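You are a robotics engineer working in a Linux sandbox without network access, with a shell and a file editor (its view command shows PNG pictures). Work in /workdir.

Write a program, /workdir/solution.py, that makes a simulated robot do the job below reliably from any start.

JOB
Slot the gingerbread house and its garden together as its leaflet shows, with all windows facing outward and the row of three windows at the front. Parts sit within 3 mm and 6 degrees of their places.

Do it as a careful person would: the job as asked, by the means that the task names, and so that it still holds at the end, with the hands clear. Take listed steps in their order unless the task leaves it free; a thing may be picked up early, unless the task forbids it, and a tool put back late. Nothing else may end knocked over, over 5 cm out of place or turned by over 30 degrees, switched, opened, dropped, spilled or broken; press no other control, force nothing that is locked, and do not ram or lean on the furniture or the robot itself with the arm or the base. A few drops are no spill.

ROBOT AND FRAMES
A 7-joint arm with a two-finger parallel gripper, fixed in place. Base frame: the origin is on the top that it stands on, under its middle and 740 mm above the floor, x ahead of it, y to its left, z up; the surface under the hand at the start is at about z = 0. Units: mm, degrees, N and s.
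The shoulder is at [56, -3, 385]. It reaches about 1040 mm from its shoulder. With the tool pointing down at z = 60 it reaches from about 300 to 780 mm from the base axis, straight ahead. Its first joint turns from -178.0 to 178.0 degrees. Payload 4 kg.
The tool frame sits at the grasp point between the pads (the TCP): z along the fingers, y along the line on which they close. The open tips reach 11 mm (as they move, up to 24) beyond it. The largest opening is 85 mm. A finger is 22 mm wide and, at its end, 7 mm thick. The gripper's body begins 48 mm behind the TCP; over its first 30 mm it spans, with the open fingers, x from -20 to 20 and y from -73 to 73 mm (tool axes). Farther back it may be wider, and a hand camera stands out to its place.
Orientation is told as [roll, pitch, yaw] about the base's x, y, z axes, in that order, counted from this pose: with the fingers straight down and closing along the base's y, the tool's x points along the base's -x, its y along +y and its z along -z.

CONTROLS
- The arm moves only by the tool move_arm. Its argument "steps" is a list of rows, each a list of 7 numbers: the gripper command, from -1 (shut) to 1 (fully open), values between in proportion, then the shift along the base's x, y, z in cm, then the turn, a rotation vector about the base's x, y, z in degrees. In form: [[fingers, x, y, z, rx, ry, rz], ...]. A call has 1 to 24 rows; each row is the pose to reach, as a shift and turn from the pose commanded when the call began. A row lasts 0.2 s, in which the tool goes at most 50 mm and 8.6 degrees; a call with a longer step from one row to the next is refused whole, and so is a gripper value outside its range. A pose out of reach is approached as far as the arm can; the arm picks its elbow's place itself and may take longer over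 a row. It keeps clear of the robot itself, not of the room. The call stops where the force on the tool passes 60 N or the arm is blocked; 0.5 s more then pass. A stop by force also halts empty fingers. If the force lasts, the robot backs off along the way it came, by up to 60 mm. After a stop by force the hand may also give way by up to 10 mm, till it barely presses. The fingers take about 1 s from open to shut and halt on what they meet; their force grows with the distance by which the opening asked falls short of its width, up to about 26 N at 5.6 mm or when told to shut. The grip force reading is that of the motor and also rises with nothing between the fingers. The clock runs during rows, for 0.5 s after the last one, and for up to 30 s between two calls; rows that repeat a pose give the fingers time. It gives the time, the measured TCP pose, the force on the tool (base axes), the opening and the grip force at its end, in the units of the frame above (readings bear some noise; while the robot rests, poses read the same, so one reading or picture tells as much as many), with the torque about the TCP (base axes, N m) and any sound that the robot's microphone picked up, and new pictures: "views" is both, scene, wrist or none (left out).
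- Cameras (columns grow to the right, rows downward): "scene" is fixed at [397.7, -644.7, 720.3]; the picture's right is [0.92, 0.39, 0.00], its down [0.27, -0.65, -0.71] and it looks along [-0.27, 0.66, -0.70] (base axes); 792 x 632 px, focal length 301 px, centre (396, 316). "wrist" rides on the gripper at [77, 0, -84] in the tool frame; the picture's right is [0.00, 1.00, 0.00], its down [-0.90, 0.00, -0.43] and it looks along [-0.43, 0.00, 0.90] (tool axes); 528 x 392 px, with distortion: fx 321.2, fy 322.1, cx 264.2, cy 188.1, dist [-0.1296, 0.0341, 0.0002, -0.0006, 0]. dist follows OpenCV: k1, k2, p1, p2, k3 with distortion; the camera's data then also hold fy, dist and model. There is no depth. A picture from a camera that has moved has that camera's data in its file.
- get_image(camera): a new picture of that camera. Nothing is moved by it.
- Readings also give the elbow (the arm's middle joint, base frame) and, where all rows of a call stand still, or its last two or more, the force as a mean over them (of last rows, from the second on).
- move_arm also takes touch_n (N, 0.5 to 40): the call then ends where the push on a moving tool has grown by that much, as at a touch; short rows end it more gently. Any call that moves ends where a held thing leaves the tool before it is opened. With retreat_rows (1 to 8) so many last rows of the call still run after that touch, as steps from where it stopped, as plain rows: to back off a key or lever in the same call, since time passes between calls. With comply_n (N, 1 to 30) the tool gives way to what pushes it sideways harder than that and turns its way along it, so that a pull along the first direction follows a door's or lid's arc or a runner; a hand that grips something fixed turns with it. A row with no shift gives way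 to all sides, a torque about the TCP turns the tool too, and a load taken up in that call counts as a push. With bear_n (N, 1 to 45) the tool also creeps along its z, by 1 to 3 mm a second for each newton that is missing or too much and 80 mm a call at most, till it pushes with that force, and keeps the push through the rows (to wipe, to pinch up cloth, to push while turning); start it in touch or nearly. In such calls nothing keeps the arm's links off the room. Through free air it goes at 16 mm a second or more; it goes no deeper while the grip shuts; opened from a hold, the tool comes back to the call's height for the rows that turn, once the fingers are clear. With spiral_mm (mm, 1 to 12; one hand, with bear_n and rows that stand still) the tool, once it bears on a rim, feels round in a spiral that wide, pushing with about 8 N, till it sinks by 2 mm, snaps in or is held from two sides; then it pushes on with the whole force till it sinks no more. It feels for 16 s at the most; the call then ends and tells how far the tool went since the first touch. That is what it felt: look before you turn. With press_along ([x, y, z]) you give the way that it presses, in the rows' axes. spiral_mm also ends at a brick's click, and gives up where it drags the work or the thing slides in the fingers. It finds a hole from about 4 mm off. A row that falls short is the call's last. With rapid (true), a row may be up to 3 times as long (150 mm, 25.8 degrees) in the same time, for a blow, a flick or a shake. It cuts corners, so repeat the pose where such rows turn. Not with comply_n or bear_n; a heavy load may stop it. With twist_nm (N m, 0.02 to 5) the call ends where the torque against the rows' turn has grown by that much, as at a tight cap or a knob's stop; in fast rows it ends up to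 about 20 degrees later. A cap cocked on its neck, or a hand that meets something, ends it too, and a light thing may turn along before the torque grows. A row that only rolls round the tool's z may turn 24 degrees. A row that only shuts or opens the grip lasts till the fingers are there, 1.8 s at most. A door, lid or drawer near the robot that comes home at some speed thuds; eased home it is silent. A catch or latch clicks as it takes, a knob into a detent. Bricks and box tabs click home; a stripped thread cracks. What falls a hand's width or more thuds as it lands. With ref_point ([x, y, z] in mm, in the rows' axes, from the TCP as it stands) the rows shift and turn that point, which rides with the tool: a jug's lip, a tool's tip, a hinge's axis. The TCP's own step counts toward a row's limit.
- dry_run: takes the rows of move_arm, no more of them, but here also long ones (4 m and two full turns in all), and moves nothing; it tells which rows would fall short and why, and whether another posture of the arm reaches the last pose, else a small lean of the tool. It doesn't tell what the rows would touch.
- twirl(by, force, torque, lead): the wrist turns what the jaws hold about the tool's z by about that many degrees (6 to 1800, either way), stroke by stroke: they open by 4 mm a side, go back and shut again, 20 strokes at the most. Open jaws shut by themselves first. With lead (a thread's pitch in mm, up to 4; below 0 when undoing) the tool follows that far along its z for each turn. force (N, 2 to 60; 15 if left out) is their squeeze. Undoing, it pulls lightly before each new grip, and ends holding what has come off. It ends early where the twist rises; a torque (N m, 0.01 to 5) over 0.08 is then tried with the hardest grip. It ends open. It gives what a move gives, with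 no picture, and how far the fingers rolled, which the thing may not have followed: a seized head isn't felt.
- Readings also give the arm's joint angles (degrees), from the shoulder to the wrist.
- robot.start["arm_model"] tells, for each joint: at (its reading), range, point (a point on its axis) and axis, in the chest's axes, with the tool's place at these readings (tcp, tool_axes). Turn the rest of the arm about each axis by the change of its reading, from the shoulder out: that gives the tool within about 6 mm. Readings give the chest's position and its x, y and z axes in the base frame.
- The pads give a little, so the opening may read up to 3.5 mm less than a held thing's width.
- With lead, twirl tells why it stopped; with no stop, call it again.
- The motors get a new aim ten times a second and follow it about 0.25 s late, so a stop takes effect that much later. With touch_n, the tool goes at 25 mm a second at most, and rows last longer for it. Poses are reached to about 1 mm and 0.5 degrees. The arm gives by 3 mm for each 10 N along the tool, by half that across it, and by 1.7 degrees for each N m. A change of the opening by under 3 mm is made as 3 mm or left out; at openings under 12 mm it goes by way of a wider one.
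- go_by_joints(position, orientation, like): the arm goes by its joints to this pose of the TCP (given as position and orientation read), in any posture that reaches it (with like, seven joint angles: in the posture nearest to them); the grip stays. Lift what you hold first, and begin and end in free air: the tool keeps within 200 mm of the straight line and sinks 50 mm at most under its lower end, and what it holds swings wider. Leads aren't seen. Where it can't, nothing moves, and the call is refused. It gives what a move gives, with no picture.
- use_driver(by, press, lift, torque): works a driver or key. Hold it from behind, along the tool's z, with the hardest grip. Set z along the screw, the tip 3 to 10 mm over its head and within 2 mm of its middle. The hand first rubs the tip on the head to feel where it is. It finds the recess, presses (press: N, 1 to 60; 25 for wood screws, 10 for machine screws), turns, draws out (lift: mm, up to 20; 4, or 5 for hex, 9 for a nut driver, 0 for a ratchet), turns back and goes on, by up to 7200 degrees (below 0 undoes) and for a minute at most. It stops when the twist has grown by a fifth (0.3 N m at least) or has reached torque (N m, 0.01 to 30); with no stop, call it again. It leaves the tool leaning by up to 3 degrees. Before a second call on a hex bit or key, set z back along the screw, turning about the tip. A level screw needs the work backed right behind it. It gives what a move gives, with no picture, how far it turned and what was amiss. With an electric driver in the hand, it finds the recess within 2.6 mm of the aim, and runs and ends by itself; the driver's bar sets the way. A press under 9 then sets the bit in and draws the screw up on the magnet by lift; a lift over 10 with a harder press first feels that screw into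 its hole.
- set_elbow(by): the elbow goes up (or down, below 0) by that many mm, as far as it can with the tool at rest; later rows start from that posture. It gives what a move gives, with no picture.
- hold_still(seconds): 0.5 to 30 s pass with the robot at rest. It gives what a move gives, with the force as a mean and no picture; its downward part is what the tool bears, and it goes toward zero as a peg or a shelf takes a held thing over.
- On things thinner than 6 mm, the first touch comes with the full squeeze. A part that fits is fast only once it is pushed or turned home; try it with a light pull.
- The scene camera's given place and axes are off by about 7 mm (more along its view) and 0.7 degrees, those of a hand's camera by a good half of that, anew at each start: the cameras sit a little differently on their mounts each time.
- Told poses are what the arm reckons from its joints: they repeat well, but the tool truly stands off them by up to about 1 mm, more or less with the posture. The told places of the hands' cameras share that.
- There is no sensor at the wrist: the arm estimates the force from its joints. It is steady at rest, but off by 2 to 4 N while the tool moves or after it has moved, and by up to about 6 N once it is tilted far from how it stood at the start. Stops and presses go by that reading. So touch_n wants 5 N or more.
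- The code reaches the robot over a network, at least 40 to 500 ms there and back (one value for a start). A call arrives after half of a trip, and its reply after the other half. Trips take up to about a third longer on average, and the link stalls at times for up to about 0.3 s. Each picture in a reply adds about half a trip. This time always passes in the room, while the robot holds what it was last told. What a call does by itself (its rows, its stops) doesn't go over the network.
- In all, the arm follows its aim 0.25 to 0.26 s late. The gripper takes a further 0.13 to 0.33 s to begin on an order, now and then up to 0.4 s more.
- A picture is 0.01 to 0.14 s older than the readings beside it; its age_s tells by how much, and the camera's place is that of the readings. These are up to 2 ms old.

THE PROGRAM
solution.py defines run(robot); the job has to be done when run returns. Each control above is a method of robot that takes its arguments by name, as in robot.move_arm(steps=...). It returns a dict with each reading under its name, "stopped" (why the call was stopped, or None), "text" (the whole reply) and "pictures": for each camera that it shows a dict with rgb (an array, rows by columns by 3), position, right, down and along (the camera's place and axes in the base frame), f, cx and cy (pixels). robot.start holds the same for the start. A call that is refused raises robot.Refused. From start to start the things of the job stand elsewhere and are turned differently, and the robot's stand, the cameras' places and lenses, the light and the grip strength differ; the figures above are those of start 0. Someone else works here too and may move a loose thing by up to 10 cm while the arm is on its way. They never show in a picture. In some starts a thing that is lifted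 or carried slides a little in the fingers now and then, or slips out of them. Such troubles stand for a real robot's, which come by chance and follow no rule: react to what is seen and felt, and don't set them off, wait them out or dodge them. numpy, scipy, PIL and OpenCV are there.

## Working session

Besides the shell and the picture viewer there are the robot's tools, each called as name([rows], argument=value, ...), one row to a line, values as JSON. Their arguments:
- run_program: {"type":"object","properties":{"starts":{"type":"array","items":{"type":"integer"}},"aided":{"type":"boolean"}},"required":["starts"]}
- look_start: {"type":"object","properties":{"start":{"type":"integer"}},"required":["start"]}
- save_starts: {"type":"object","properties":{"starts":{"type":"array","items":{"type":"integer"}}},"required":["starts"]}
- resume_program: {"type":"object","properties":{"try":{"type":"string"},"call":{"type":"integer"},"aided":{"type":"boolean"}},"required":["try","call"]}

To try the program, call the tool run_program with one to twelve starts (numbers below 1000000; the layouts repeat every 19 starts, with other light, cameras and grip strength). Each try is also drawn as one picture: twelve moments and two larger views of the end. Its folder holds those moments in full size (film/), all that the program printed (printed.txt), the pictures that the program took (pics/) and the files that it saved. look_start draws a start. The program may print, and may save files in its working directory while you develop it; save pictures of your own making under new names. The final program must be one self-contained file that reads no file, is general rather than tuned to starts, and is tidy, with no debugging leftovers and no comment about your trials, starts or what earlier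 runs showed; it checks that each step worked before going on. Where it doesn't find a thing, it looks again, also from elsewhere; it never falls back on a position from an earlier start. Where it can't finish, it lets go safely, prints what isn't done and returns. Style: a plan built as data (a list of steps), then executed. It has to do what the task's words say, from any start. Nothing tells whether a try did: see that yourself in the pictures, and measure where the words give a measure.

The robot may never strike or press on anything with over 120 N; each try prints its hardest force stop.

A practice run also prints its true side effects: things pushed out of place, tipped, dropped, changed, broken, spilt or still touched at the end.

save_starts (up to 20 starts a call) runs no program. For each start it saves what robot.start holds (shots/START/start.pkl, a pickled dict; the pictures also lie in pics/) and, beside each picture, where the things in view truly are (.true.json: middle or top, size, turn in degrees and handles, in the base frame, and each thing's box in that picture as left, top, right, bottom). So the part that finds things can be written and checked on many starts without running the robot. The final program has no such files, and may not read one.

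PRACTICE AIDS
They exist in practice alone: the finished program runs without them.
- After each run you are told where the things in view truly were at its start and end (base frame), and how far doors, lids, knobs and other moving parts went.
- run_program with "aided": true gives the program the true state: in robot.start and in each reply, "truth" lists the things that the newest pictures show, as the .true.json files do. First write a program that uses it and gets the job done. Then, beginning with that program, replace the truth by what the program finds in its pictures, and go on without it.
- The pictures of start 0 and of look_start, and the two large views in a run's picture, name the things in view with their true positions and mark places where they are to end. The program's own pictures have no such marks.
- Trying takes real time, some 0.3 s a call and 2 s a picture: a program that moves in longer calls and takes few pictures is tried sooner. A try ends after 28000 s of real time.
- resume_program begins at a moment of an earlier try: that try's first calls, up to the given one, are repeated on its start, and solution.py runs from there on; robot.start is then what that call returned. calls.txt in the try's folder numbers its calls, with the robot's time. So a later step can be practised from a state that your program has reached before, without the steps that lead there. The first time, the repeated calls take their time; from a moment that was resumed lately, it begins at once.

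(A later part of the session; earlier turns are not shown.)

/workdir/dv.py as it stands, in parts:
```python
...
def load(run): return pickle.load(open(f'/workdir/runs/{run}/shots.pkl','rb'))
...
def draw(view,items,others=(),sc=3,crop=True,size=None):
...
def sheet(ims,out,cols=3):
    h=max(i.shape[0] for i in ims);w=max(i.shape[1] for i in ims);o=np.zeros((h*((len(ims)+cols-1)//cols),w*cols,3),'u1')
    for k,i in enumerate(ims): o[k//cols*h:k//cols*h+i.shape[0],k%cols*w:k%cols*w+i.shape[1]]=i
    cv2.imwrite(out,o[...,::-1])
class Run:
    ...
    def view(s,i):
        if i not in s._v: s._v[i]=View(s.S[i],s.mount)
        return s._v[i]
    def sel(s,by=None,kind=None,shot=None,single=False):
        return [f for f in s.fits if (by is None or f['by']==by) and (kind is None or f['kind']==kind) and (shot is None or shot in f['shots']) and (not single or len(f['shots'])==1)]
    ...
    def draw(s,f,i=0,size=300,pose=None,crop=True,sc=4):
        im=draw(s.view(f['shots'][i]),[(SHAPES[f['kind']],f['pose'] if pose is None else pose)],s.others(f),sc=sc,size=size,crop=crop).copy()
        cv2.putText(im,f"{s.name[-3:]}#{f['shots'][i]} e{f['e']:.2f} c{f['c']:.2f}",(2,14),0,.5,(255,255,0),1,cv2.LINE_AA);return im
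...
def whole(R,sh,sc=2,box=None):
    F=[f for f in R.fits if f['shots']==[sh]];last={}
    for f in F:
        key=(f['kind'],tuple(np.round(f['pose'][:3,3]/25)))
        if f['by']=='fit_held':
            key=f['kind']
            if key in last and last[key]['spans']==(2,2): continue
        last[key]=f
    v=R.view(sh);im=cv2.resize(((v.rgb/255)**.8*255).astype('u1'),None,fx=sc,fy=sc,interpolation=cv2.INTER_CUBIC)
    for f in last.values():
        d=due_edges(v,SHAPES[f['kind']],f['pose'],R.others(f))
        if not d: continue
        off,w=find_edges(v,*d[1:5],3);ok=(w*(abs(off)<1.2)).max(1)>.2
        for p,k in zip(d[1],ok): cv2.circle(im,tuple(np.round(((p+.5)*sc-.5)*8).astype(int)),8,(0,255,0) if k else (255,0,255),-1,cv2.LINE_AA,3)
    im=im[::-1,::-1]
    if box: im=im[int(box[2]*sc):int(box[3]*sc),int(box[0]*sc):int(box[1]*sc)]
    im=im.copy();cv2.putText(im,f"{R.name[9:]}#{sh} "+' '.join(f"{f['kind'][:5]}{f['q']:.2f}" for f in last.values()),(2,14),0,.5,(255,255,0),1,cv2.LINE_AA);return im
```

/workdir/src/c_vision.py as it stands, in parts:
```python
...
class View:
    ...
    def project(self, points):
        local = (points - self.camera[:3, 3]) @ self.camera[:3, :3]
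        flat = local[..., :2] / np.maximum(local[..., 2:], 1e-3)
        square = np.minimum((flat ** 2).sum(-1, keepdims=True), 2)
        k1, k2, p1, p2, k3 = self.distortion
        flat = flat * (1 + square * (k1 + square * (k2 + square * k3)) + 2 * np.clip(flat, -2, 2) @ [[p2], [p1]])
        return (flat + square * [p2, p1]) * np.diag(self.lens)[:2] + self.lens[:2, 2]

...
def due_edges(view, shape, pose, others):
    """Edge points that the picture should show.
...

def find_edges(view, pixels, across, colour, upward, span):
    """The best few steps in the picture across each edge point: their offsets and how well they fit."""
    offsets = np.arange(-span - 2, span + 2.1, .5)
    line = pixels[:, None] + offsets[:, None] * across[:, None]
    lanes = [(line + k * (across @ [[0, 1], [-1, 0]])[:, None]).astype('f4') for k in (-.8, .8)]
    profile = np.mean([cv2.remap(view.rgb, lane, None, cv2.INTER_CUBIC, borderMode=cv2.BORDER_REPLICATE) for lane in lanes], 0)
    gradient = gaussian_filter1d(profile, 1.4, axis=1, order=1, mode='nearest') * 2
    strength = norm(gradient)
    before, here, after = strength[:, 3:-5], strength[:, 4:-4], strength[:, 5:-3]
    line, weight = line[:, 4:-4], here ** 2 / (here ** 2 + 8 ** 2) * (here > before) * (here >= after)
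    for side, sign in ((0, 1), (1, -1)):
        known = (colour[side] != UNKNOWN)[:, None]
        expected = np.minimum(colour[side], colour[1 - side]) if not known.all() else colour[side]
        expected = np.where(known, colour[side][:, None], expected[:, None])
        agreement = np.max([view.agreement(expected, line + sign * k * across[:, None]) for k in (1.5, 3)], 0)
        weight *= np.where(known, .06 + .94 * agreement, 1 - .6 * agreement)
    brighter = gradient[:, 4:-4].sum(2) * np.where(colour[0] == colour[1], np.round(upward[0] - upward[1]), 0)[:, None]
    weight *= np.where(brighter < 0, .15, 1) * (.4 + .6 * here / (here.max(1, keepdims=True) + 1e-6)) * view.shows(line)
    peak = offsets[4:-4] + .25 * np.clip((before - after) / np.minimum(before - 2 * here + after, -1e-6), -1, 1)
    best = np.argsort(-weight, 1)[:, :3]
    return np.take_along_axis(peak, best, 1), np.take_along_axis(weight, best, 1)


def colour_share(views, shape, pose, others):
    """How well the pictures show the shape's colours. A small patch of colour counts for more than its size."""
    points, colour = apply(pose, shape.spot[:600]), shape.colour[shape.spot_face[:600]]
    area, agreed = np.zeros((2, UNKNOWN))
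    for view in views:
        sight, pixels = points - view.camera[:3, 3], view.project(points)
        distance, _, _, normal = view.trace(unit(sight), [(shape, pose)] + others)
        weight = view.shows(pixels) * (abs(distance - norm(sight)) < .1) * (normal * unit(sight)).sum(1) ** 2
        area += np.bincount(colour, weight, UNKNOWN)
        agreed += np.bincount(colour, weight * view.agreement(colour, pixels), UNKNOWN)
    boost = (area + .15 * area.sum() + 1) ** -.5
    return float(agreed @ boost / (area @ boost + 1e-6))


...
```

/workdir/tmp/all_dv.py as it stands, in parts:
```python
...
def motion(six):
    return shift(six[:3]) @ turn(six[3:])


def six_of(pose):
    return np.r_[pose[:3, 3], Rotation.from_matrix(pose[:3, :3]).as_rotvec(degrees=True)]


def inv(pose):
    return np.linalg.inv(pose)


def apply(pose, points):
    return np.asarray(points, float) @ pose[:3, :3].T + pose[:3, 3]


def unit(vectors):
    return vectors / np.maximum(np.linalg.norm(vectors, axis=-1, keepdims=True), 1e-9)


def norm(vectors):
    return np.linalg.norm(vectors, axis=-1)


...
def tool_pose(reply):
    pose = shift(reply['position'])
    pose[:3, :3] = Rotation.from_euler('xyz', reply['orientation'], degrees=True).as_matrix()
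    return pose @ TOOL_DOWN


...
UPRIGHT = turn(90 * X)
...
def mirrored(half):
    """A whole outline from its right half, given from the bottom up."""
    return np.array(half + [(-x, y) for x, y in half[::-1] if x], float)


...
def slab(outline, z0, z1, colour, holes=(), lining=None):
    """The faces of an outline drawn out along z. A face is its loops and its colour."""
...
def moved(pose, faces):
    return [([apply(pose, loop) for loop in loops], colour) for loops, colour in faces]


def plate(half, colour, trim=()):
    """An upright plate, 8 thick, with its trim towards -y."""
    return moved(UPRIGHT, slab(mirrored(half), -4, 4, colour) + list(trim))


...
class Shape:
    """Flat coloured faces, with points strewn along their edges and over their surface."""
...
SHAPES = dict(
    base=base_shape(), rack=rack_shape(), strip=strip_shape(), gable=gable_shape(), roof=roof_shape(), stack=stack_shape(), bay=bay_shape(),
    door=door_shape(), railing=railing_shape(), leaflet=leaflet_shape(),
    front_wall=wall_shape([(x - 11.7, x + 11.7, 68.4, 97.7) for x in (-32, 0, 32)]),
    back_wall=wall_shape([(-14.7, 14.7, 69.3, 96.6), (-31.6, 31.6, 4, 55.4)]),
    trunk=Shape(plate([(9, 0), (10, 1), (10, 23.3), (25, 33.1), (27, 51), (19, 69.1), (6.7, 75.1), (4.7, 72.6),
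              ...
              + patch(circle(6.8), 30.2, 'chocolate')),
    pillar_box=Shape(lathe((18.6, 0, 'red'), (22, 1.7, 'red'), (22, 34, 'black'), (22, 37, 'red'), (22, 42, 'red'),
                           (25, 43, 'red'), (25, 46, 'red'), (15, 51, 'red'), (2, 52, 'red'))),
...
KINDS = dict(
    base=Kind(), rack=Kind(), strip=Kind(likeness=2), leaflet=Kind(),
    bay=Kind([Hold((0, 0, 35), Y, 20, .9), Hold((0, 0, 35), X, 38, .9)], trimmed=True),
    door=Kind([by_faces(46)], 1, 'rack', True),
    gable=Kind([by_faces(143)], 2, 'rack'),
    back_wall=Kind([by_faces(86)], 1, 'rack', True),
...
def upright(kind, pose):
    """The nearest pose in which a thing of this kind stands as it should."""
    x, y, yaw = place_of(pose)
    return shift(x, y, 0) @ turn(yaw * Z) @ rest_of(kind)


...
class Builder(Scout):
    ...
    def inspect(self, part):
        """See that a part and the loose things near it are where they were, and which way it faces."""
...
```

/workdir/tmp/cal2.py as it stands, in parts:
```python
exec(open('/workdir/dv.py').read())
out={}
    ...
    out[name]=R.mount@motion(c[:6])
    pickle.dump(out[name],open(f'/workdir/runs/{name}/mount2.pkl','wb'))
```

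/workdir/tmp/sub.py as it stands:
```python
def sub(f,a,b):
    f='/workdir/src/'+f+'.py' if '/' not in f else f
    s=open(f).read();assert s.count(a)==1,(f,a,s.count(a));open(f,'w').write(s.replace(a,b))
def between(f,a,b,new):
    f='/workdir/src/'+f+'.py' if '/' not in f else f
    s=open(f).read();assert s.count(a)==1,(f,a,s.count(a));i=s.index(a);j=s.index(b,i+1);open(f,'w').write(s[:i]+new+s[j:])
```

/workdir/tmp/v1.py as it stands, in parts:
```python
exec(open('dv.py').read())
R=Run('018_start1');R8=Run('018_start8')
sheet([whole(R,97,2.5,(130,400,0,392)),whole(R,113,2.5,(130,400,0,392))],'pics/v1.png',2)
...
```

View /workdir/pics/v1.png

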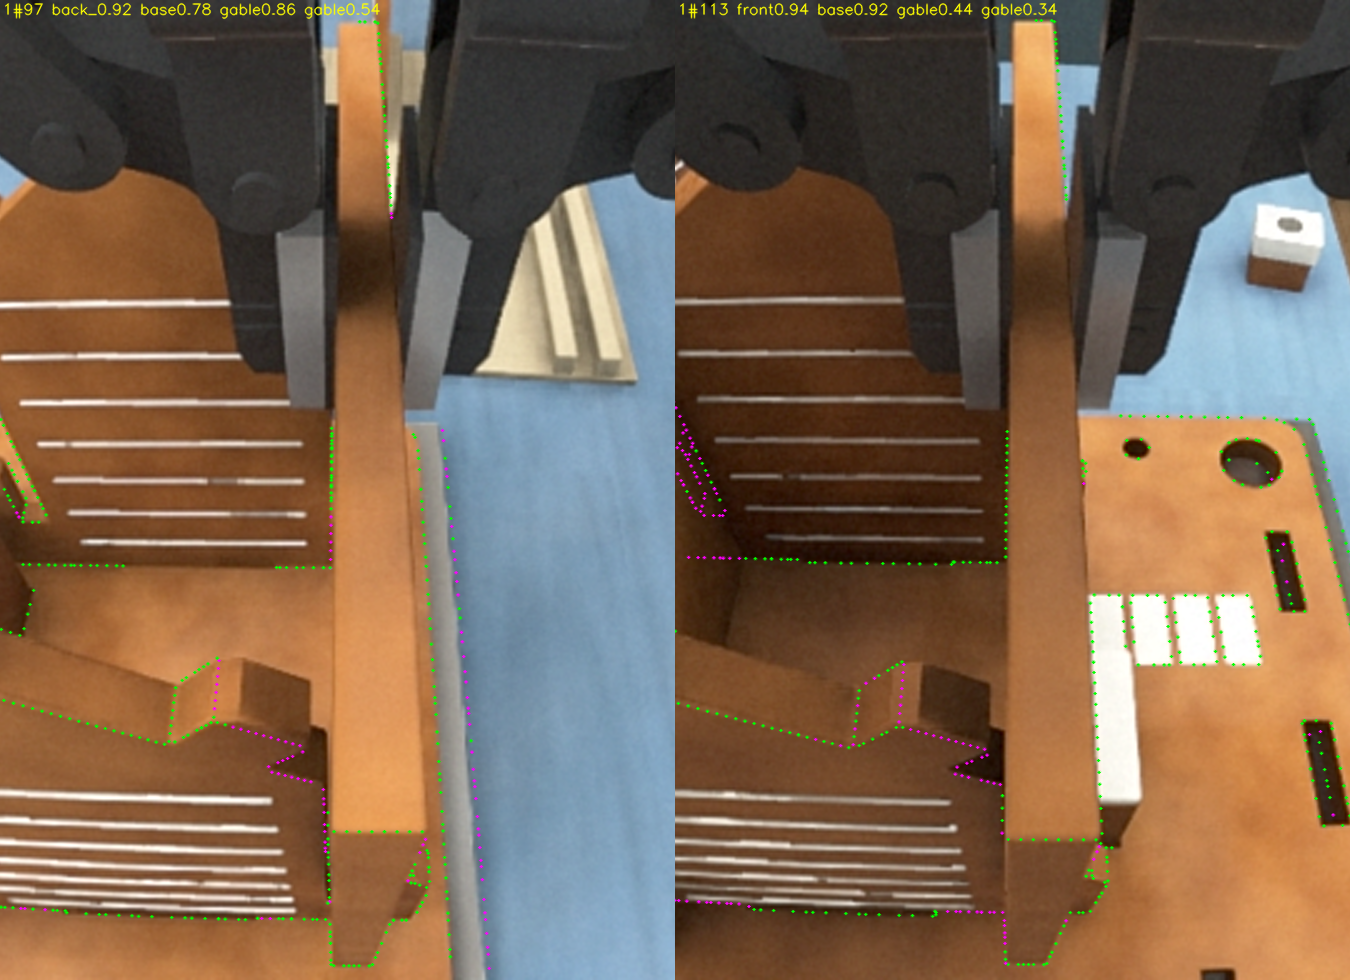

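View /workdir/pics/v2.png

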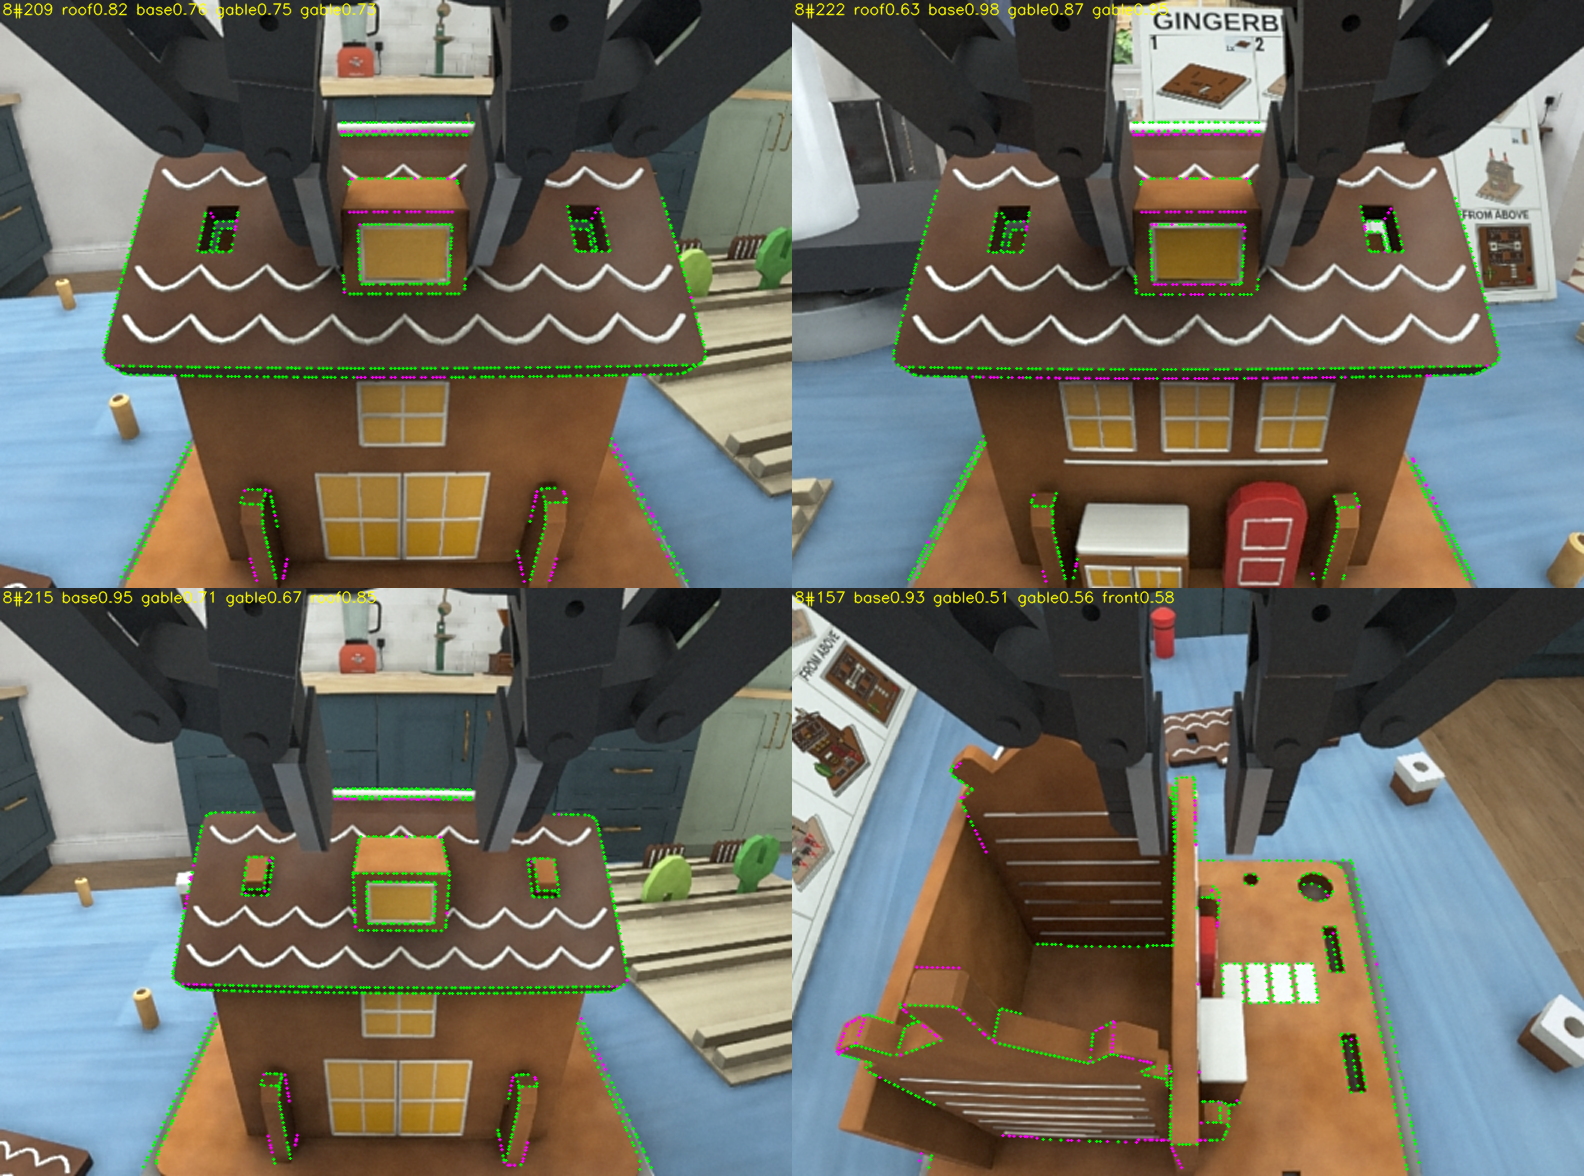

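```bash
cd /workdir; cat > tmp/tune.py <<'E'
exec(open('/workdir/dv.py').read())
_se=Shape._strew_edges
def _se2(self,edges):
    _se(self,edges);self.a=np.array([e[0] for e in edges]);self.b=np.array([e[1] for e in edges])
Shape._strew_edges=_se2
def collect(kind,runs,per=7,minq=.45,held=2,seated=True,maxd=480):
    G=[]
    for name in runs:
        R=Run(name)
        if os.path.exists(f'/workdir/runs/{name}/mount2.pkl'): R.mount=pickle.load(open(f'/workdir/runs/{name}/mount2.pkl','rb'))
        groups=[];H={}
        for f in R.sel(kind=kind):
            if f['q']<minq or f['n']<20: continue
            if f['by']=='fit_held':
                if f['spans']==(2,2): H[f['shots'][0]]=f
                continue
            st=f['by']!='settle'
            if st and not seated: continue
            for g in groups:
                if g['st']==st and norm((g['pose']-f['pose'])[:2,3])<5: break
            else: g=dict(pose=f['pose'],views={},st=st);groups.append(g)
            if len(f['shots'])==1 and not st: g['pose']=f['pose']
            for sh in f['shots']: g['views'][sh]=f
        for g in groups:
            if not g['st'] and not any(norm(np.array(t['centre'])-apply(upright(kind,g['pose']),SHAPES[kind].middle))<4 for s in R.S[:22] for t in s.get('truth',[])) and kind not in('crown','lamp','pillar_box'): continue
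            mid=apply(g['pose'],SHAPES[kind].middle);eye={sh:(tool_pose(R.S[sh])@R.mount)[:3,3] for sh in g['views']}
            eye={k:e for k,e in eye.items() if norm(e-mid)<maxd};ch=[]
            while eye and len(ch)<per:
                k=max(eye,key=lambda k:min([norm(unit(eye[k]-mid)-c) +.1 for _,c in ch]+[1])/norm(eye[k]-mid)**.7);ch.append((k,unit(eye.pop(k)-mid)))
            if len(ch)<2: continue
            rack=KINDS[kind].holder
            G.append(dict(views=[R.view(k) for k,_ in ch],others=[R.others(g['views'][k]) for k,_ in ch],pose=g['pose'] if g['st'] else upright(kind,g['pose']),
                spread=(2,2,1,.5,.3,1) if g['st'] else (3,3,.3,.7 if rack else .05,.7 if kind=='lamp' else .05,5),tag=[f'{name[9:]}#{k}' for k,_ in ch]))
        ks=sorted(H);ks=[k for k in ks if k-1 not in H or k-2 not in H]
        for k in ks[:2*held]: G.append(dict(views=[R.view(k)],others=[R.others(H[k])],pose=H[k]['pose'],spread=(1,1,1,.5,.5,.5),tag=[f'{name[9:]}#{k}h']))
        R.S=None
    print(kind,len(G),'groups',sum(len(g['views']) for g in G),'views');return G
def tune(build,theta,G,sd=1.5,iters=(5,4,3,2,2),out=None,size=380,cols=4,rows_=3,cam=(.25,.06),every=None):
    names=list(theta);th=np.array([theta[k] for k in names],float);th0=th.copy()
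    V=[v for g in G for v in g['views']];nv=len(V);D=np.zeros((nv,6));cams=[v.camera.copy() for v in V]
    priors=[g['pose'].copy() for g in G];nt,ng=len(th),6*len(G)
    for span in iters:
        sh=Shape(build(**dict(zip(names,th))));dP=[]
        share=((sh.point-sh.a[sh.edge])*(sh.b-sh.a)[sh.edge]).sum(1)/((sh.b-sh.a)[sh.edge]**2).sum(1)
        for k in range(nt):
            t=th.copy();t[k]+=.05;s2=Shape(build(**dict(zip(names,t))));assert len(s2.a)==len(sh.a),names[k]
            sw=norm(s2.a-sh.a)>norm(s2.b-sh.a);a2=np.where(sw[:,None],s2.b,s2.a);b2=np.where(sw[:,None],s2.a,s2.b)
            dP.append((a2[sh.edge]+share[:,None]*(b2-a2)[sh.edge]-sh.point)/.05)
        n=nt+ng+6*nv+1;rows=[];vi=0
        for gi,g in enumerate(G):
            pose=g['pose']
            for v,others in zip(g['views'],g['others']):
                d=due_edges(v,sh,pose,others)
                if d:
                    idx,pix,ac=d[:3];m=lambda W:((v.project(W)-pix)*ac).sum(1)/.01;W=apply(pose,sh.point[idx])
                    J=[m(apply(pose,sh.point[idx]+.01*dP[k][idx])) for k in range(nt)]+[m(apply(pose@motion(e),sh.point[idx])) for e in np.eye(6)*.01]+[m(apply(v.camera@inv(motion(e))@inv(v.camera),W)) for e in np.eye(6)*.01]+[d[5]]
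                    col=np.r_[np.arange(nt),nt+6*gi+np.arange(6),nt+ng+6*vi+np.arange(6),n-1]
                    cnt=np.bincount(sh.edge[idx])[sh.edge[idx]]/2+.5
                    rows.append((np.array(J).T,col,.04+cnt*.04,*find_edges(v,*d[1:5],span)))
                vi+=1
        st=np.r_[np.full(nt,sd**-2.),np.concatenate([np.array(g['spread'],float)**-2 for g in G]),np.tile(np.repeat(cam,3)**-2.,nv),100]
        pull=st*np.r_[th0-th,np.concatenate([six_of(inv(g['pose'])@p) for g,p in zip(G,priors)]),-D.ravel(),0];x=np.zeros(n)
        for width in np.geomspace(span/2,.5,10):
            A=np.diag(st);B=pull.copy();res=[]
            for J,col,var,off,w in rows:
                miss=off-(J@x[col])[:,None];b=w/(1+(miss/width)**2/3)**3;b/=b.sum(1,keepdims=True)+.06
                A[np.ix_(col,col)]+=J.T@(J*(b.sum(1)/var)[:,None]);B[col]+=J.T@((b*off).sum(1)/var);res+=list(abs(miss)[np.arange(len(b)),b.argmax(1)])
            x=np.linalg.solve(A,B)
        th+=x[:nt];D+=x[nt+ng:-1].reshape(-1,6)
        for gi,g in enumerate(G): g['pose']=g['pose']@motion(x[nt+6*gi:][:6])
        for v,c,d in zip(V,cams,D): v.camera=c@motion(d)
    sg=np.sqrt(np.diag(np.linalg.inv(A)))
    print(' '.join(f'{k}={t:.2f}({s:.2f})' for k,t,s in zip(names,th,sg)))
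    print('med res',np.median(res).round(3),'silh',x[-1].round(2),'z',np.array([g['pose'][2,3] for g in G if len(g['views'])>1]),'cam',D.std(0))
    sh=Shape(build(**dict(zip(names,th))))
    if out:
        L=[(v,g,o,t) for g in G for v,o,t in zip(g['views'],g['others'],g['tag'])];L=L[::every or max(1,len(L)//(cols*rows_))][:cols*rows_];ims=[]
        for v,g,o,t in L:
            im=draw(v,[(sh,g['pose'])],o,sc=5,size=size).copy();cv2.putText(im,t,(2,14),0,.5,(255,255,0),1,cv2.LINE_AA);ims.append(im)
        sheet(ims,out,cols)
    for v,c in zip(V,cams): v.camera=c
    return sh
RUNS=['018_start1','018_start8','018_start2','018_start5']
E
python - <<'E'
exec(open('/workdir/tmp/sub.py').read())
s=open('/workdir/src/c_vision.py').read();print(s.count('< .65'));open('/workdir/src/c_vision.py','w').write(s.replace('< .65','< .82'))
E
cat > tmp/tg.py <<'E'
exec(open('/workdir/tmp/tune.py').read())
def build(W=66,hk=61.3,c1=3.5,c1z=4,c2=3,c2z=3,hi=52.5,nz=36.5,bx=43.5,ev=129.2,sl=38,s0=9.5,s1=23.1,th=10.5,tc=2.5,ax=6,top=179,ac=1.5,sh=11.5):
    d=np.array([-np.cos(np.radians(sl)),np.sin(np.radians(sl))]);n=np.array([d[1],-d[0]]);E=np.array([bx,ev]);p=lambda s,h:tuple(E+s*d+h*n)
    half=[(24,0),(25,1),(25,sh),(W,sh),(W,hk-c1z),(W-c1,hk),(hi+c2,hk),(hi,hk-c2z),(hi,nz),(bx,nz),(bx,ev),p(s0,0),p(s0,th-tc),p(s0+tc,th),p(s1-tc,th),p(s1,th-tc),p(s1,0),(ax,ev+(bx-ax)*np.tan(np.radians(sl))),(ax,top-ac),(ax-ac,top)]
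    return plate(half,'ginger')
import inspect
th={k:v.default for k,v in inspect.signature(build).parameters.items()}
G=collect('gable',RUNS,per=6,held=1)
tune(build,th,G,out='/workdir/pics/v1.png',iters=(7,5,4,3,2,2))
E
time python tmp/tg.py
```

```text
2
gable 22 groups 83 views
W=65.99(0.03) hk=61.03(0.14) c1=3.89(0.03) c1z=5.67(0.14) c2=2.94(0.02) c2z=4.11(0.09) hi=53.09(0.03) nz=35.33(0.16) bx=44.14(0.02) ev=129.53(0.12) sl=37.39(0.03) s0=9.32(0.02) s1=23.69(0.02) th=11.74(0.02) tc=2.26(0.01) ax=6.00(0.01) top=178.93(0.12) ac=1.48(0.01) sh=7.29(0.30)
med res 0.278 silh -0.3 z [ 5.34  5.42 12.96 12.85  5.03  5.1  12.48 12.78  5.47 13.05 12.37  5.13  5.1  12.22] cam [0.38 0.31 0.25 0.06 0.08 0.09]
real	0m13.263s
user	0m16.458s
sys	0m0.599s
```

View /workdir/pics/v1.png

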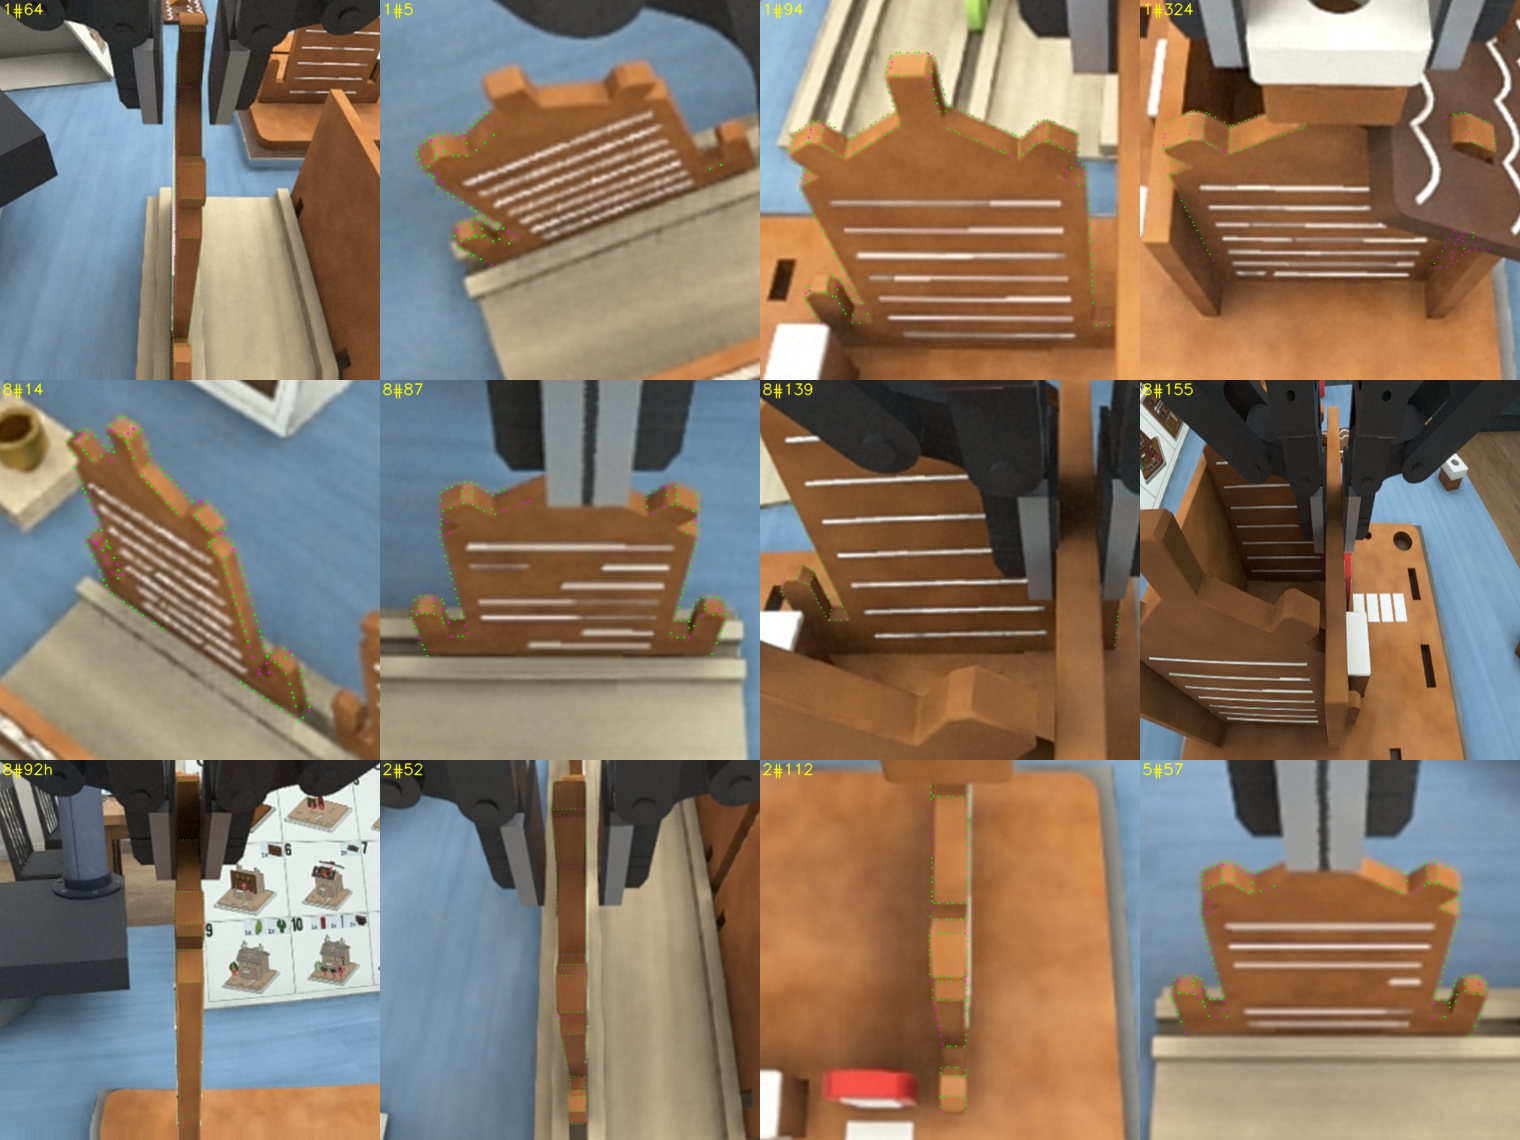

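```bash
cd /workdir; cat > tmp/tg.py <<'E'
exec(open('/workdir/tmp/tune.py').read())
def build(W=66,hk=61,c1=4,c1z=5.7,c2=3,c2z=4,hi=53,nz=36,bx=44,ev=129.5,sl=37.5,s0=9.3,s1=23.7,th=11.7,tc=2.3,td=2.3,tcz=2.3,tdz=2.3,ax=6,top=179,ac=1.5,acz=1.5,t=4):
    d=np.array([-np.cos(np.radians(sl)),np.sin(np.radians(sl))]);n=np.array([d[1],-d[0]]);E=np.array([bx,ev]);p=lambda s,h:tuple(E+s*d+h*n)
    half=[(24,0),(25,1),(25,11.5),(W,11.5),(W,hk-c1z),(W-c1,hk),(hi+c2,hk),(hi,hk-c2z),(hi,nz),(bx,nz),(bx,ev),p(s0,0),p(s0,th-tcz),p(s0+tc,th),p(s1-td,th),p(s1,th-tdz),p(s1,0),(ax,ev+(bx-ax)*np.tan(np.radians(sl))),(ax,top-acz),(ax-ac,top)]
    return moved(UPRIGHT,slab(mirrored(half),-t,t,'ginger'))
import inspect
th={k:v.default for k,v in inspect.signature(build).parameters.items()}
G=collect('gable',RUNS,per=6,held=1)
src=open('/workdir/src/c_vision.py').read();i=src.index('def find_edges');src=src[i:src.index('def colour_share')]
for gam in (1,1.5,2.2):
    exec(src.replace("    gradient = gaussian_filter1d(profile, 1.4, axis=1, order=1, mode='nearest') * 2\n",f"    level=profile.mean((1,2),keepdims=True)+5;profile=(profile/level)**{gam}*level/{gam}\n    gradient = gaussian_filter1d(profile, 1.4, axis=1, order=1, mode='nearest') * 2\n"))
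    print('gamma',gam);tune(build,th,[dict(g) for g in G],iters=(5,3,2,2))
E
time python tmp/tg.py
```

```text
gable 22 groups 83 views
gamma 1
W=65.55(0.03) hk=62.33(0.10) c1=3.82(0.03) c1z=5.63(0.13) c2=2.92(0.03) c2z=4.02(0.09) hi=52.79(0.03) nz=36.95(0.12) bx=43.85(0.02) ev=130.62(0.09) sl=37.68(0.04) s0=9.70(0.03) s1=23.44(0.02) th=11.98(0.02) tc=1.86(0.03) td=1.90(0.02) tcz=2.76(0.07) tdz=2.81(0.07) ax=5.89(0.01) top=180.09(0.09) ac=1.35(0.02) acz=1.59(0.02) t=3.92(0.01)
med res 0.264 silh -0.13 z [ 4.78  4.79 12.32 12.46  4.53  4.34 11.41 12.98  4.84 12.57 11.78  4.48  4.51 12.06] cam [0.31 0.31 0.21 0.06 0.07 0.08]
gamma 1.5
W=65.58(0.03) hk=62.30(0.10) c1=3.79(0.03) c1z=5.93(0.15) c2=2.91(0.03) c2z=4.09(0.09) hi=52.87(0.03) nz=36.82(0.12) bx=43.89(0.02) ev=130.70(0.09) sl=37.49(0.04) s0=9.65(0.03) s1=23.46(0.02) th=11.96(0.02) tc=1.85(0.03) td=2.00(0.02) tcz=2.60(0.07) tdz=2.93(0.02) ax=5.89(0.01) top=180.07(0.09) ac=1.36(0.02) acz=1.58(0.02) t=3.91(0.01)
med res 0.27 silh -0.05 z [ 4.85  4.78 12.37 12.37  4.49  4.36 11.32 12.69  4.88 12.53 11.72  4.5   4.52 12.06] cam [0.3  0.32 0.25 0.05 0.07 0.08]
gamma 2.2
W=65.48(0.03) hk=62.28(0.10) c1=3.73(0.03) c1z=6.30(0.13) c2=2.92(0.03) c2z=3.88(0.09) hi=52.89(0.03) nz=36.64(0.12) bx=43.87(0.02) ev=130.64(0.09) sl=37.52(0.04) s0=9.57(0.02) s1=23.41(0.02) th=11.98(0.02) tc=1.98(0.02) td=1.93(0.02) tcz=2.76(0.04) tdz=2.92(0.07) ax=5.88(0.01) top=180.04(0.09) ac=1.37(0.02) acz=1.55(0.02) t=3.91(0.01)
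med res 0.283 silh 0.06 z [ 4.91  4.84 12.4  12.33  4.56  4.32 11.26 12.97  4.84 12.86 12.48  4.53  4.47 12.05] cam [0.32 0.35 0.28 0.06 0.07 0.08]
real	0m20.109s
user	0m28.395s
sys	0m0.490s
```

```bash
cd /workdir; sed -n '/choose left pot/,/choose trunk/p' runs/018_start1/dev.txt | grep -vE 'search|refused' | cut -c1-165 | grep -vE 'track (roof|pilla|stack)'| head -24; sed -n '/choose pillar/,$p' runs/018_start1/dev.txt | grep -vE 'search|refused' | cut -c1-175 | head -75; cat > tmp/v1.py <<'E'
exec(open('dv.py').read())
R=Run('018_start1');R8=Run('018_start8')
def c(R,kind,sh,k=0): return R.draw(R.sel(None,kind,sh)[k],size=380,sc=5)
p=[f['shots'][0] for f in R.sel('fit_held','pot')][0];q=[f['shots'][0] for f in R.sel('fit_held','pillar_box')][0];l=[f['shots'][0] for f in R.sel('fit_held','lamp')][0]
print(p,q,l)
box=(194,334,80,270)
sheet([whole(R,s,2.8,box) for s in (p-1,p,q-1,q,q+2,l-1,l,l+2)],'pics/v1.png',4)
E
python tmp/v1.py
```

```text
[928|326|1848] choose left pot 1.6 tilt 0 12 [721.88  65.91  91.5 ] 1.6s
[932|327|1856]   track pot0.85/32 [-0.05  0.03 -0.22 -0.09 -0.17 -1.92]
[935|328|1864]   track pot0.96/51 [ 0.26  0.85  0.42 -0.03 -0.07 -2.83]
[936|329|1866]   track pot0.37/84 [ 0.03 -0.01  0.53 -0.4  -0.02  2.58]
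[937|330|1868]   track pot0.49/84 [-0.23  0.    0.93 -0.14 -0.07 -3.33]
[938|331|1869]   track pot0.36/84 [ 0.1  -0.12  1.08 -0.11 -0.15  0.81]
[939|331|1871]   squeeze 0.8000000000000007 2.0 11.6
[940|332|1873]  ! see_held it isn't in the fingers [('pot', 0.16), ('pot', 0.16), ('pot', 0.16), ('pot', 0.16), ('pot', 0.16)]
[940|332|1873]  ! pick it isn't in the fingers [('pot', 0.16), ('pot', 0.16), ('pot', 0.16), ('pot', 0.16), ('pot', 0.16)]
[947|333|1883] choose left pot 1.6 tilt 0 12 [721.14  66.02  86.83] 1.7s
[950|334|1889]   track pot0.91/31 [ 0.04  0.2  -0.39  0.18 -0.12 -0.47]
[950|334|1889]   track pot0.88/32 [-0.56  1.16 -0.28  0.19  0.1  -0.99]
[953|335|1894]   track pot0.94/53 [ 0.3  -0.24 -0.    0.05 -0.08 -3.85]
[954|336|1896]   track pot0.55/86 [-0.37 -0.58  0.89 -0.09 -0.08  3.48]
[955|337|1898]   track pot0.52/84 [ 0.1   0.22  1.37 -0.06 -0.1   0.66]
[956|337|1900]   squeeze 0.8000000000000007 2.1 11.6
[957|338|1901]  ! see_held it isn't in the fingers [('pot', 0.16), ('pot', 0.16), ('pot', 0.16), ('pot', 0.16), ('pot', 0.15)]
[957|338|1901]  ! pick it isn't in the fingers [('pot', 0.16), ('pot', 0.16), ('pot', 0.16), ('pot', 0.16), ('pot', 0.15)]
[964|339|1911] choose left pot 1.6 tilt 0 12 [721.51  66.03  86.65] 1.6s
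[967|340|1917]   track pot0.87/32 [ 0.57  1.11 -0.35  0.23 -0.07 -4.1 ]
[967|340|1917]   track pot0.86/31 [ 0.16  0.26 -0.2   0.16  0.09 -3.37]
[970|341|1922]   track pot0.95/51 [-0.52 -0.47 -0.07 -0.05 -0.23 -1.18]
[971|342|1924]   track pot0.55/85 [-0.23 -0.33  1.1  -0.13 -0.22  0.48]
[972|342|1926]   squeeze 0.8000000000000007 2.5 11.6
[1134|414|2220] choose pillar box 0.4 tilt 0 24 [595.84 -36.03  43.09] 0.1s
[1137|415|2225]   track pilla0.63/55 [ 0.26 -1.   -0.47 -0.07 -0.75  2.86]
[1137|415|2225]   track roof0.80/401 [-0.64 -0.47  0.97 -0.07 -0.33 -0.01]
[1137|415|2225]   track pot0.78/27 [ 0.17 -1.52 -0.43 -0.15  0.2   3.56]
[1140|416|2231]   track pilla0.56/96 [ 0.55  0.18  2.63 -0.05 -0.09  0.01]
[1141|417|2233]   track pilla0.69/141 [ 0.24 -0.17  2.19  0.06  0.02 -0.83]
[1141|417|2233]   STOP move_arm stopped in row 5: the held thing left the tool; the commanded pose is now the measured one [-0.1, 0.3, -0.4] 32.8 0.0
[1144|417|2238]   squeeze 1.1999999999999993 2.9 23.7
[1145|418|2240]   held pilla0.58/118 [ 0.01 -0.    0.01  0.01 -0.01 -0.02] F 2.7 23.7 best 0.58 [ 0.03 -0.01  0.02  0.02 -0.05  0.12]
[1145|418|2240]   firm [ 0.19 -0.54  0.18  0.02 -0.31 -0.05]
[1148|419|2246]   held pilla0.48/118 [ 0.16  0.02  0.08  0.03 -0.16 -0.03] F 2.6 23.7 best 0.5 [ 0.67 -0.02  0.65  0.   -0.37 -0.23]
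[1148|419|2246]   seat base0.85/399 off [ 0.24 -0.11 45.43  0.14 -0.1  -0.12] hosts [ 0.  0.  0. -0.] W [-0.8, 1.1, -0.2]
[1149|420|2248]   held pilla0.44/118 [ 0.07  0.02 -0.02 -0.02 -0.09 -0.03] F 2.8 23.7 best 0.49 [ 0.24  0.    0.15 -0.   -0.23 -0.16]
[1149|420|2248]   seat base0.81/415 off [-0.44  0.05 13.92 -0.19  0.19 -0.16] hosts [-0.  0.  0.  0.] W [-0.4, 0.8, -0.5]
[1150|421|2250]   held pilla0.45/118 [ 0.06  0.02 -0.02  0.01 -0.09 -0.02] F 3.4 23.7 best 0.47 [ 0.2   0.01  0.08  0.06 -0.23 -0.2 ]
[1150|421|2250]   seat base0.80/413 off [ 0.29  0.33 14.8   0.27 -0.12  0.32] hosts [-0.  0.  0.  0.] W [-1.7, 1.2, -1.6]
[1151|422|2252]   held pilla0.43/118 [ 0.06  0.04 -0.02  0.04 -0.07 -0.01] F 2.8 23.7 best 0.46 [ 0.25  0.03  0.14  0.1  -0.24 -0.21]
[1151|422|2252]   seat base0.80/411 off [ 0.   -0.4  14.89 -0.09 -0.2  -0.03] hosts [0. 0. 0. 0.] W [-0.3, 1.4, -0.3]
[1152|423|2254]   held pilla0.44/118 [ 0.05  0.02 -0.01 -0.01 -0.05 -0.01] F 2.9 23.7 best 0.46 [ 0.1   0.02 -0.01 -0.   -0.14 -0.14]
[1152|423|2254]   seat base0.81/414 off [-0.15  0.07 14.15 -0.02 -0.12 -0.02] hosts [0. 0. 0. 0.] W [-0.6, 2.6, -0.7]
[1153|424|2256]   held pilla0.35/103 [-0.02  0.05 -0.12  0.09  0.   -0.02] F 3.3 23.7 best 0.43 [-2.76  0.25 -5.79  0.03 -3.92 -0.02]
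[1153|424|2256]   seat base0.78/410 off [ 0.01 -0.21  7.88 -0.12 -0.17 -0.05] hosts [-0.  0.  0. -0.] W [-0.3, -0.4, -0.5]
[1154|425|2257]  ! see_held it isn't in the fingers [('pillar_box', 0.29), ('pillar_box', 0.29), ('pillar_box', 0.31), ('pillar_box', 0.31), ('pillar_box', 0.31)]
[1154|425|2257]  ! release it isn't in the fingers [('pillar_box', 0.29), ('pillar_box', 0.29), ('pillar_box', 0.31), ('pillar_box', 0.31), ('pillar_box', 0.31)]
[1161|426|2271] choose pillar box 0.4 tilt 0 24 [597.5  -36.57   0.13] 0.1s
[1164|427|2275]   track pilla0.59/56 [ 0.32  0.37  0.13  0.05 -0.71  3.81]
[1164|427|2275]   track pot0.86/33 [ 0.73 -0.31 -0.84 -0.09 -0.18 -1.05]
[1164|427|2275]   track pot0.92/31 [ 0.37  0.84 -0.62  0.1  -0.34  2.31]
[1167|428|2280]   track pilla0.56/95 [ 0.91 -0.28  2.6  -0.03 -0.44 -1.07]
[1168|429|2282]   track pilla0.68/145 [-0.48  0.18  2.09  0.11 -0.24 -2.1 ]
[1169|430|2283]   track pilla0.72/141 [ 0.22 -0.21  2.36 -0.04 -0.24  0.3 ]
[1169|430|2283]   STOP move_arm stopped in row 5: the held thing left the tool; the commanded pose is now the measured one [0.3, 1.6, 0.8] 31.2 0.8
[1171|430|2287]   STOP move_arm stopped in row 5: the held thing left the tool; the commanded pose is now the measured one [0.1, 1.5, 0.5] 26.8 1.1
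[1172|430|2289]   squeeze 1.1999999999999993 1.1 26.8
[1173|431|2290]   held pilla0.60/119 [-0.02 -0.   -0.02 -0.    0.    0.04] F 1.0 24.1 best 0.61 [-0.08  0.01 -0.1   0.02  0.02 -0.02]
[1173|431|2290]   firm [-0.08 -0.34 -0.32  0.24 -0.05 -0.04]
[1176|432|2296]   held pilla0.43/118 [ 0.12 -0.    0.09  0.07 -0.12  0.02] F 1.0 24.1 best 0.45 [ 0.47 -0.03  0.51  0.03 -0.21  0.13]
[1176|432|2296]   seat base0.85/389 off [ 0.17  0.42 45.19  0.26  0.14  0.1 ] hosts [ 0.  0.  0. -0.] W [-0.3, 0.9, -0.9]
[1177|433|2298]   held pilla0.42/120 [ 0.04  0.03 -0.01  0.06 -0.06  0.01] F 1.7 24.1 best 0.44 [ 0.16  0.04  0.08  0.13 -0.2  -0.04]
[1177|433|2298]   seat base0.78/412 off [ 0.02 -0.25 14.6  -0.39 -0.15  0.05] hosts [-0.  0.  0.  0.] W [-0.8, 0.4, -0.7]
[1178|434|2300]   held pilla0.39/106 [-0.03  0.04 -0.09  0.13 -0.02  0.  ] F 1.2 24.1 best 0.42 [-0.47  0.   -0.64  0.05  0.09  0.06]
[1178|434|2300]   seat base0.78/409 off [-0.02 -0.03  7.7  -0.39 -0.15  0.05] hosts [ 0.  0.  0. -0.] W [-0.8, 1.3, 0.0]
[1179|435|2302]   held pilla0.30/94 [-0.22  0.16  0.03  0.28  0.13  0.01] F 1.2 24.1 best 0.33 [-2.76  0.24 -1.24  0.33  2.56  0.13]
[1182|436|2307]   seat base0.87/411 off  hosts [0. 0. 0. 0.] W [1.2, 1.4, -1.3]
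[1182|436|2307]  ! release it doesn't sit in its place [('pillar_box', 0.32), ('pillar_box', 0.32), ('pillar_box', 0.32), ('base', 0.87), ('pillar_box', 0.47)]
[1182|436|2307] choose pillar box 0.7 tilt 10 24 [ 586.29 -147.85   48.66] 0.2s
[1185|437|2315]   track pilla0.72/28 [-2.85  7.28  0.18 -0.07  0.09 -5.3 ]
[1185|437|2315]   track pot0.88/26 [ 0.04  0.24 -0.04 -0.09  0.11  0.34]
[1185|437|2315]   track pot0.92/27 [ 0.22  0.34 -0.24 -0.17 -0.08 -1.9 ]
[1188|438|2322]   track pilla0.02/77 [-0.89 -3.13 -0.2   0.24  0.04 -9.11]
[1189|438|2323]  ! pick it isn't where it was [('pillar_box', 0.72), ('pot', 0.88), ('pot', 0.92), ('pillar_box', 0.02)]
[1189|438|2323] SKIP pillar box the pillar box wouldn't go in
[1189|438|2323] choose lamp post 0.1 tilt 0 22 [592.33 248.28 -48.96] 0.1s
[1192|439|2328]   track lamp0.69/46 [ 0.3   0.74  0.7   0.39  0.06 -0.45]
[1192|439|2328]   track strip0.91/191 [ 0.55 -0.32  0.7  -0.9  -0.36  0.36]
[1192|439|2328]   track pot0.84/24 [-0.94 -0.83  0.19 -0.15 -0.31 -2.45]
[1192|439|2328]   track pot0.86/22 [-0.51 -1.14  0.27  0.05 -0.23  0.41]
[1195|440|2333]   track lamp0.74/72 [ 0.44 -0.76  1.61 -0.61 -0.4   0.97]
[1196|441|2335]   track lamp0.73/124 [-0.07  0.3   2.28 -0.32 -0.2   0.03]
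[1197|442|2336]   track lamp0.78/123 [-0.08  0.21  2.15 -0.23 -0.23 -0.36]
[1198|443|2338]   track lamp0.80/125 [ 0.08 -0.43  1.91 -0.45 -0.23 -0.55]
[1219|443|2374]   squeeze 2.6000000000000014 1.2 19.6
[1220|444|2376]   held lamp0.65/107 [-0.01 -0.   -0.   -0.01  0.01 -0.01] F 1.0 19.6 best 0.67 [-0.01  0.02 -0.02  0.    0.01 -0.04]
[1220|444|2376]   firm [-0.76 -0.15 -0.27  0.08  0.24 -0.03]
[1223|445|2380]   held lamp0.70/107 [-0.07  0.17  0.02  0.1   0.04 -0.  ] F 0.9 19.6
[1223|445|2380]   seat base0.90/287 off [ 0.39 -0.13 45.09  0.08 -0.42  0.1 ] hosts [ 0. -0.  0. -0.] W [-0.2, 0.8, -0.3]
[1224|446|2382]   held lamp0.55/107 [-0.09  0.01  0.    0.01  0.05 -0.02] F 0.8 19.6 best 0.59 [ 0.18 -1.5  -0.03 -0.9  -0.14 -0.12]
[1224|446|2382]   seat base0.86/297 off [ 0.19 -0.29 14.24 -0.2   0.28  0.14] hosts [-0. -0.  0. -0.] W [-0.2, 1.5, -0.8]
[1225|447|2384]   held lamp0.62/107 [-0.04  0.05 -0.02  0.04  0.01 -0.02] F 0.9 19.6 best 0.62 [-0.05  0.1  -0.08  0.05  0.01 -0.13]
[1225|447|2384]   seat base0.87/294 off [-0.59  0.26 14.98  0.32 -0.   -0.36] hosts [ 0. -0.  0. -0.] W [-0.4, 0.9, 0.7]
[1226|448|2386]   held lamp0.60/107 [-0.07 -0.01 -0.02  0.01  0.02 -0.02] F 0.9 19.6 best 0.6 [-0.08  0.03 -0.08  0.01  0.02 -0.12]
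[1226|448|2386]   seat base0.86/302 off [-0.38  0.1  14.63 -0.09  0.27  0.15] hosts [ 0.  0.  0. -0.] W [0.1, 0.4, -0.1]
[1227|449|2388]   held lamp0.62/102 [ 0.11 -0.13  0.34 -0.25 -0.13 -0.03] F 1.6 19.6 best 0.58 [ 0.54 -1.77  1.   -0.97 -0.33 -0.16]
[1227|449|2388]   seat base0.84/301 off [-0.09 -0.5   7.38 -0.15  0.33  0.11] hosts [-0.  0.  0. -0.] W [-0.6, 1.3, 0.6]
[1228|450|2390]   held lamp0.08/98 [ 0.38  0.22  0.01  0.08 -0.19  0.  ] F 0.9 19.2 SLID 0.61 [ 0.2  -1.49  4.83 -0.94 -0.19  0.03]
332 418 444
```

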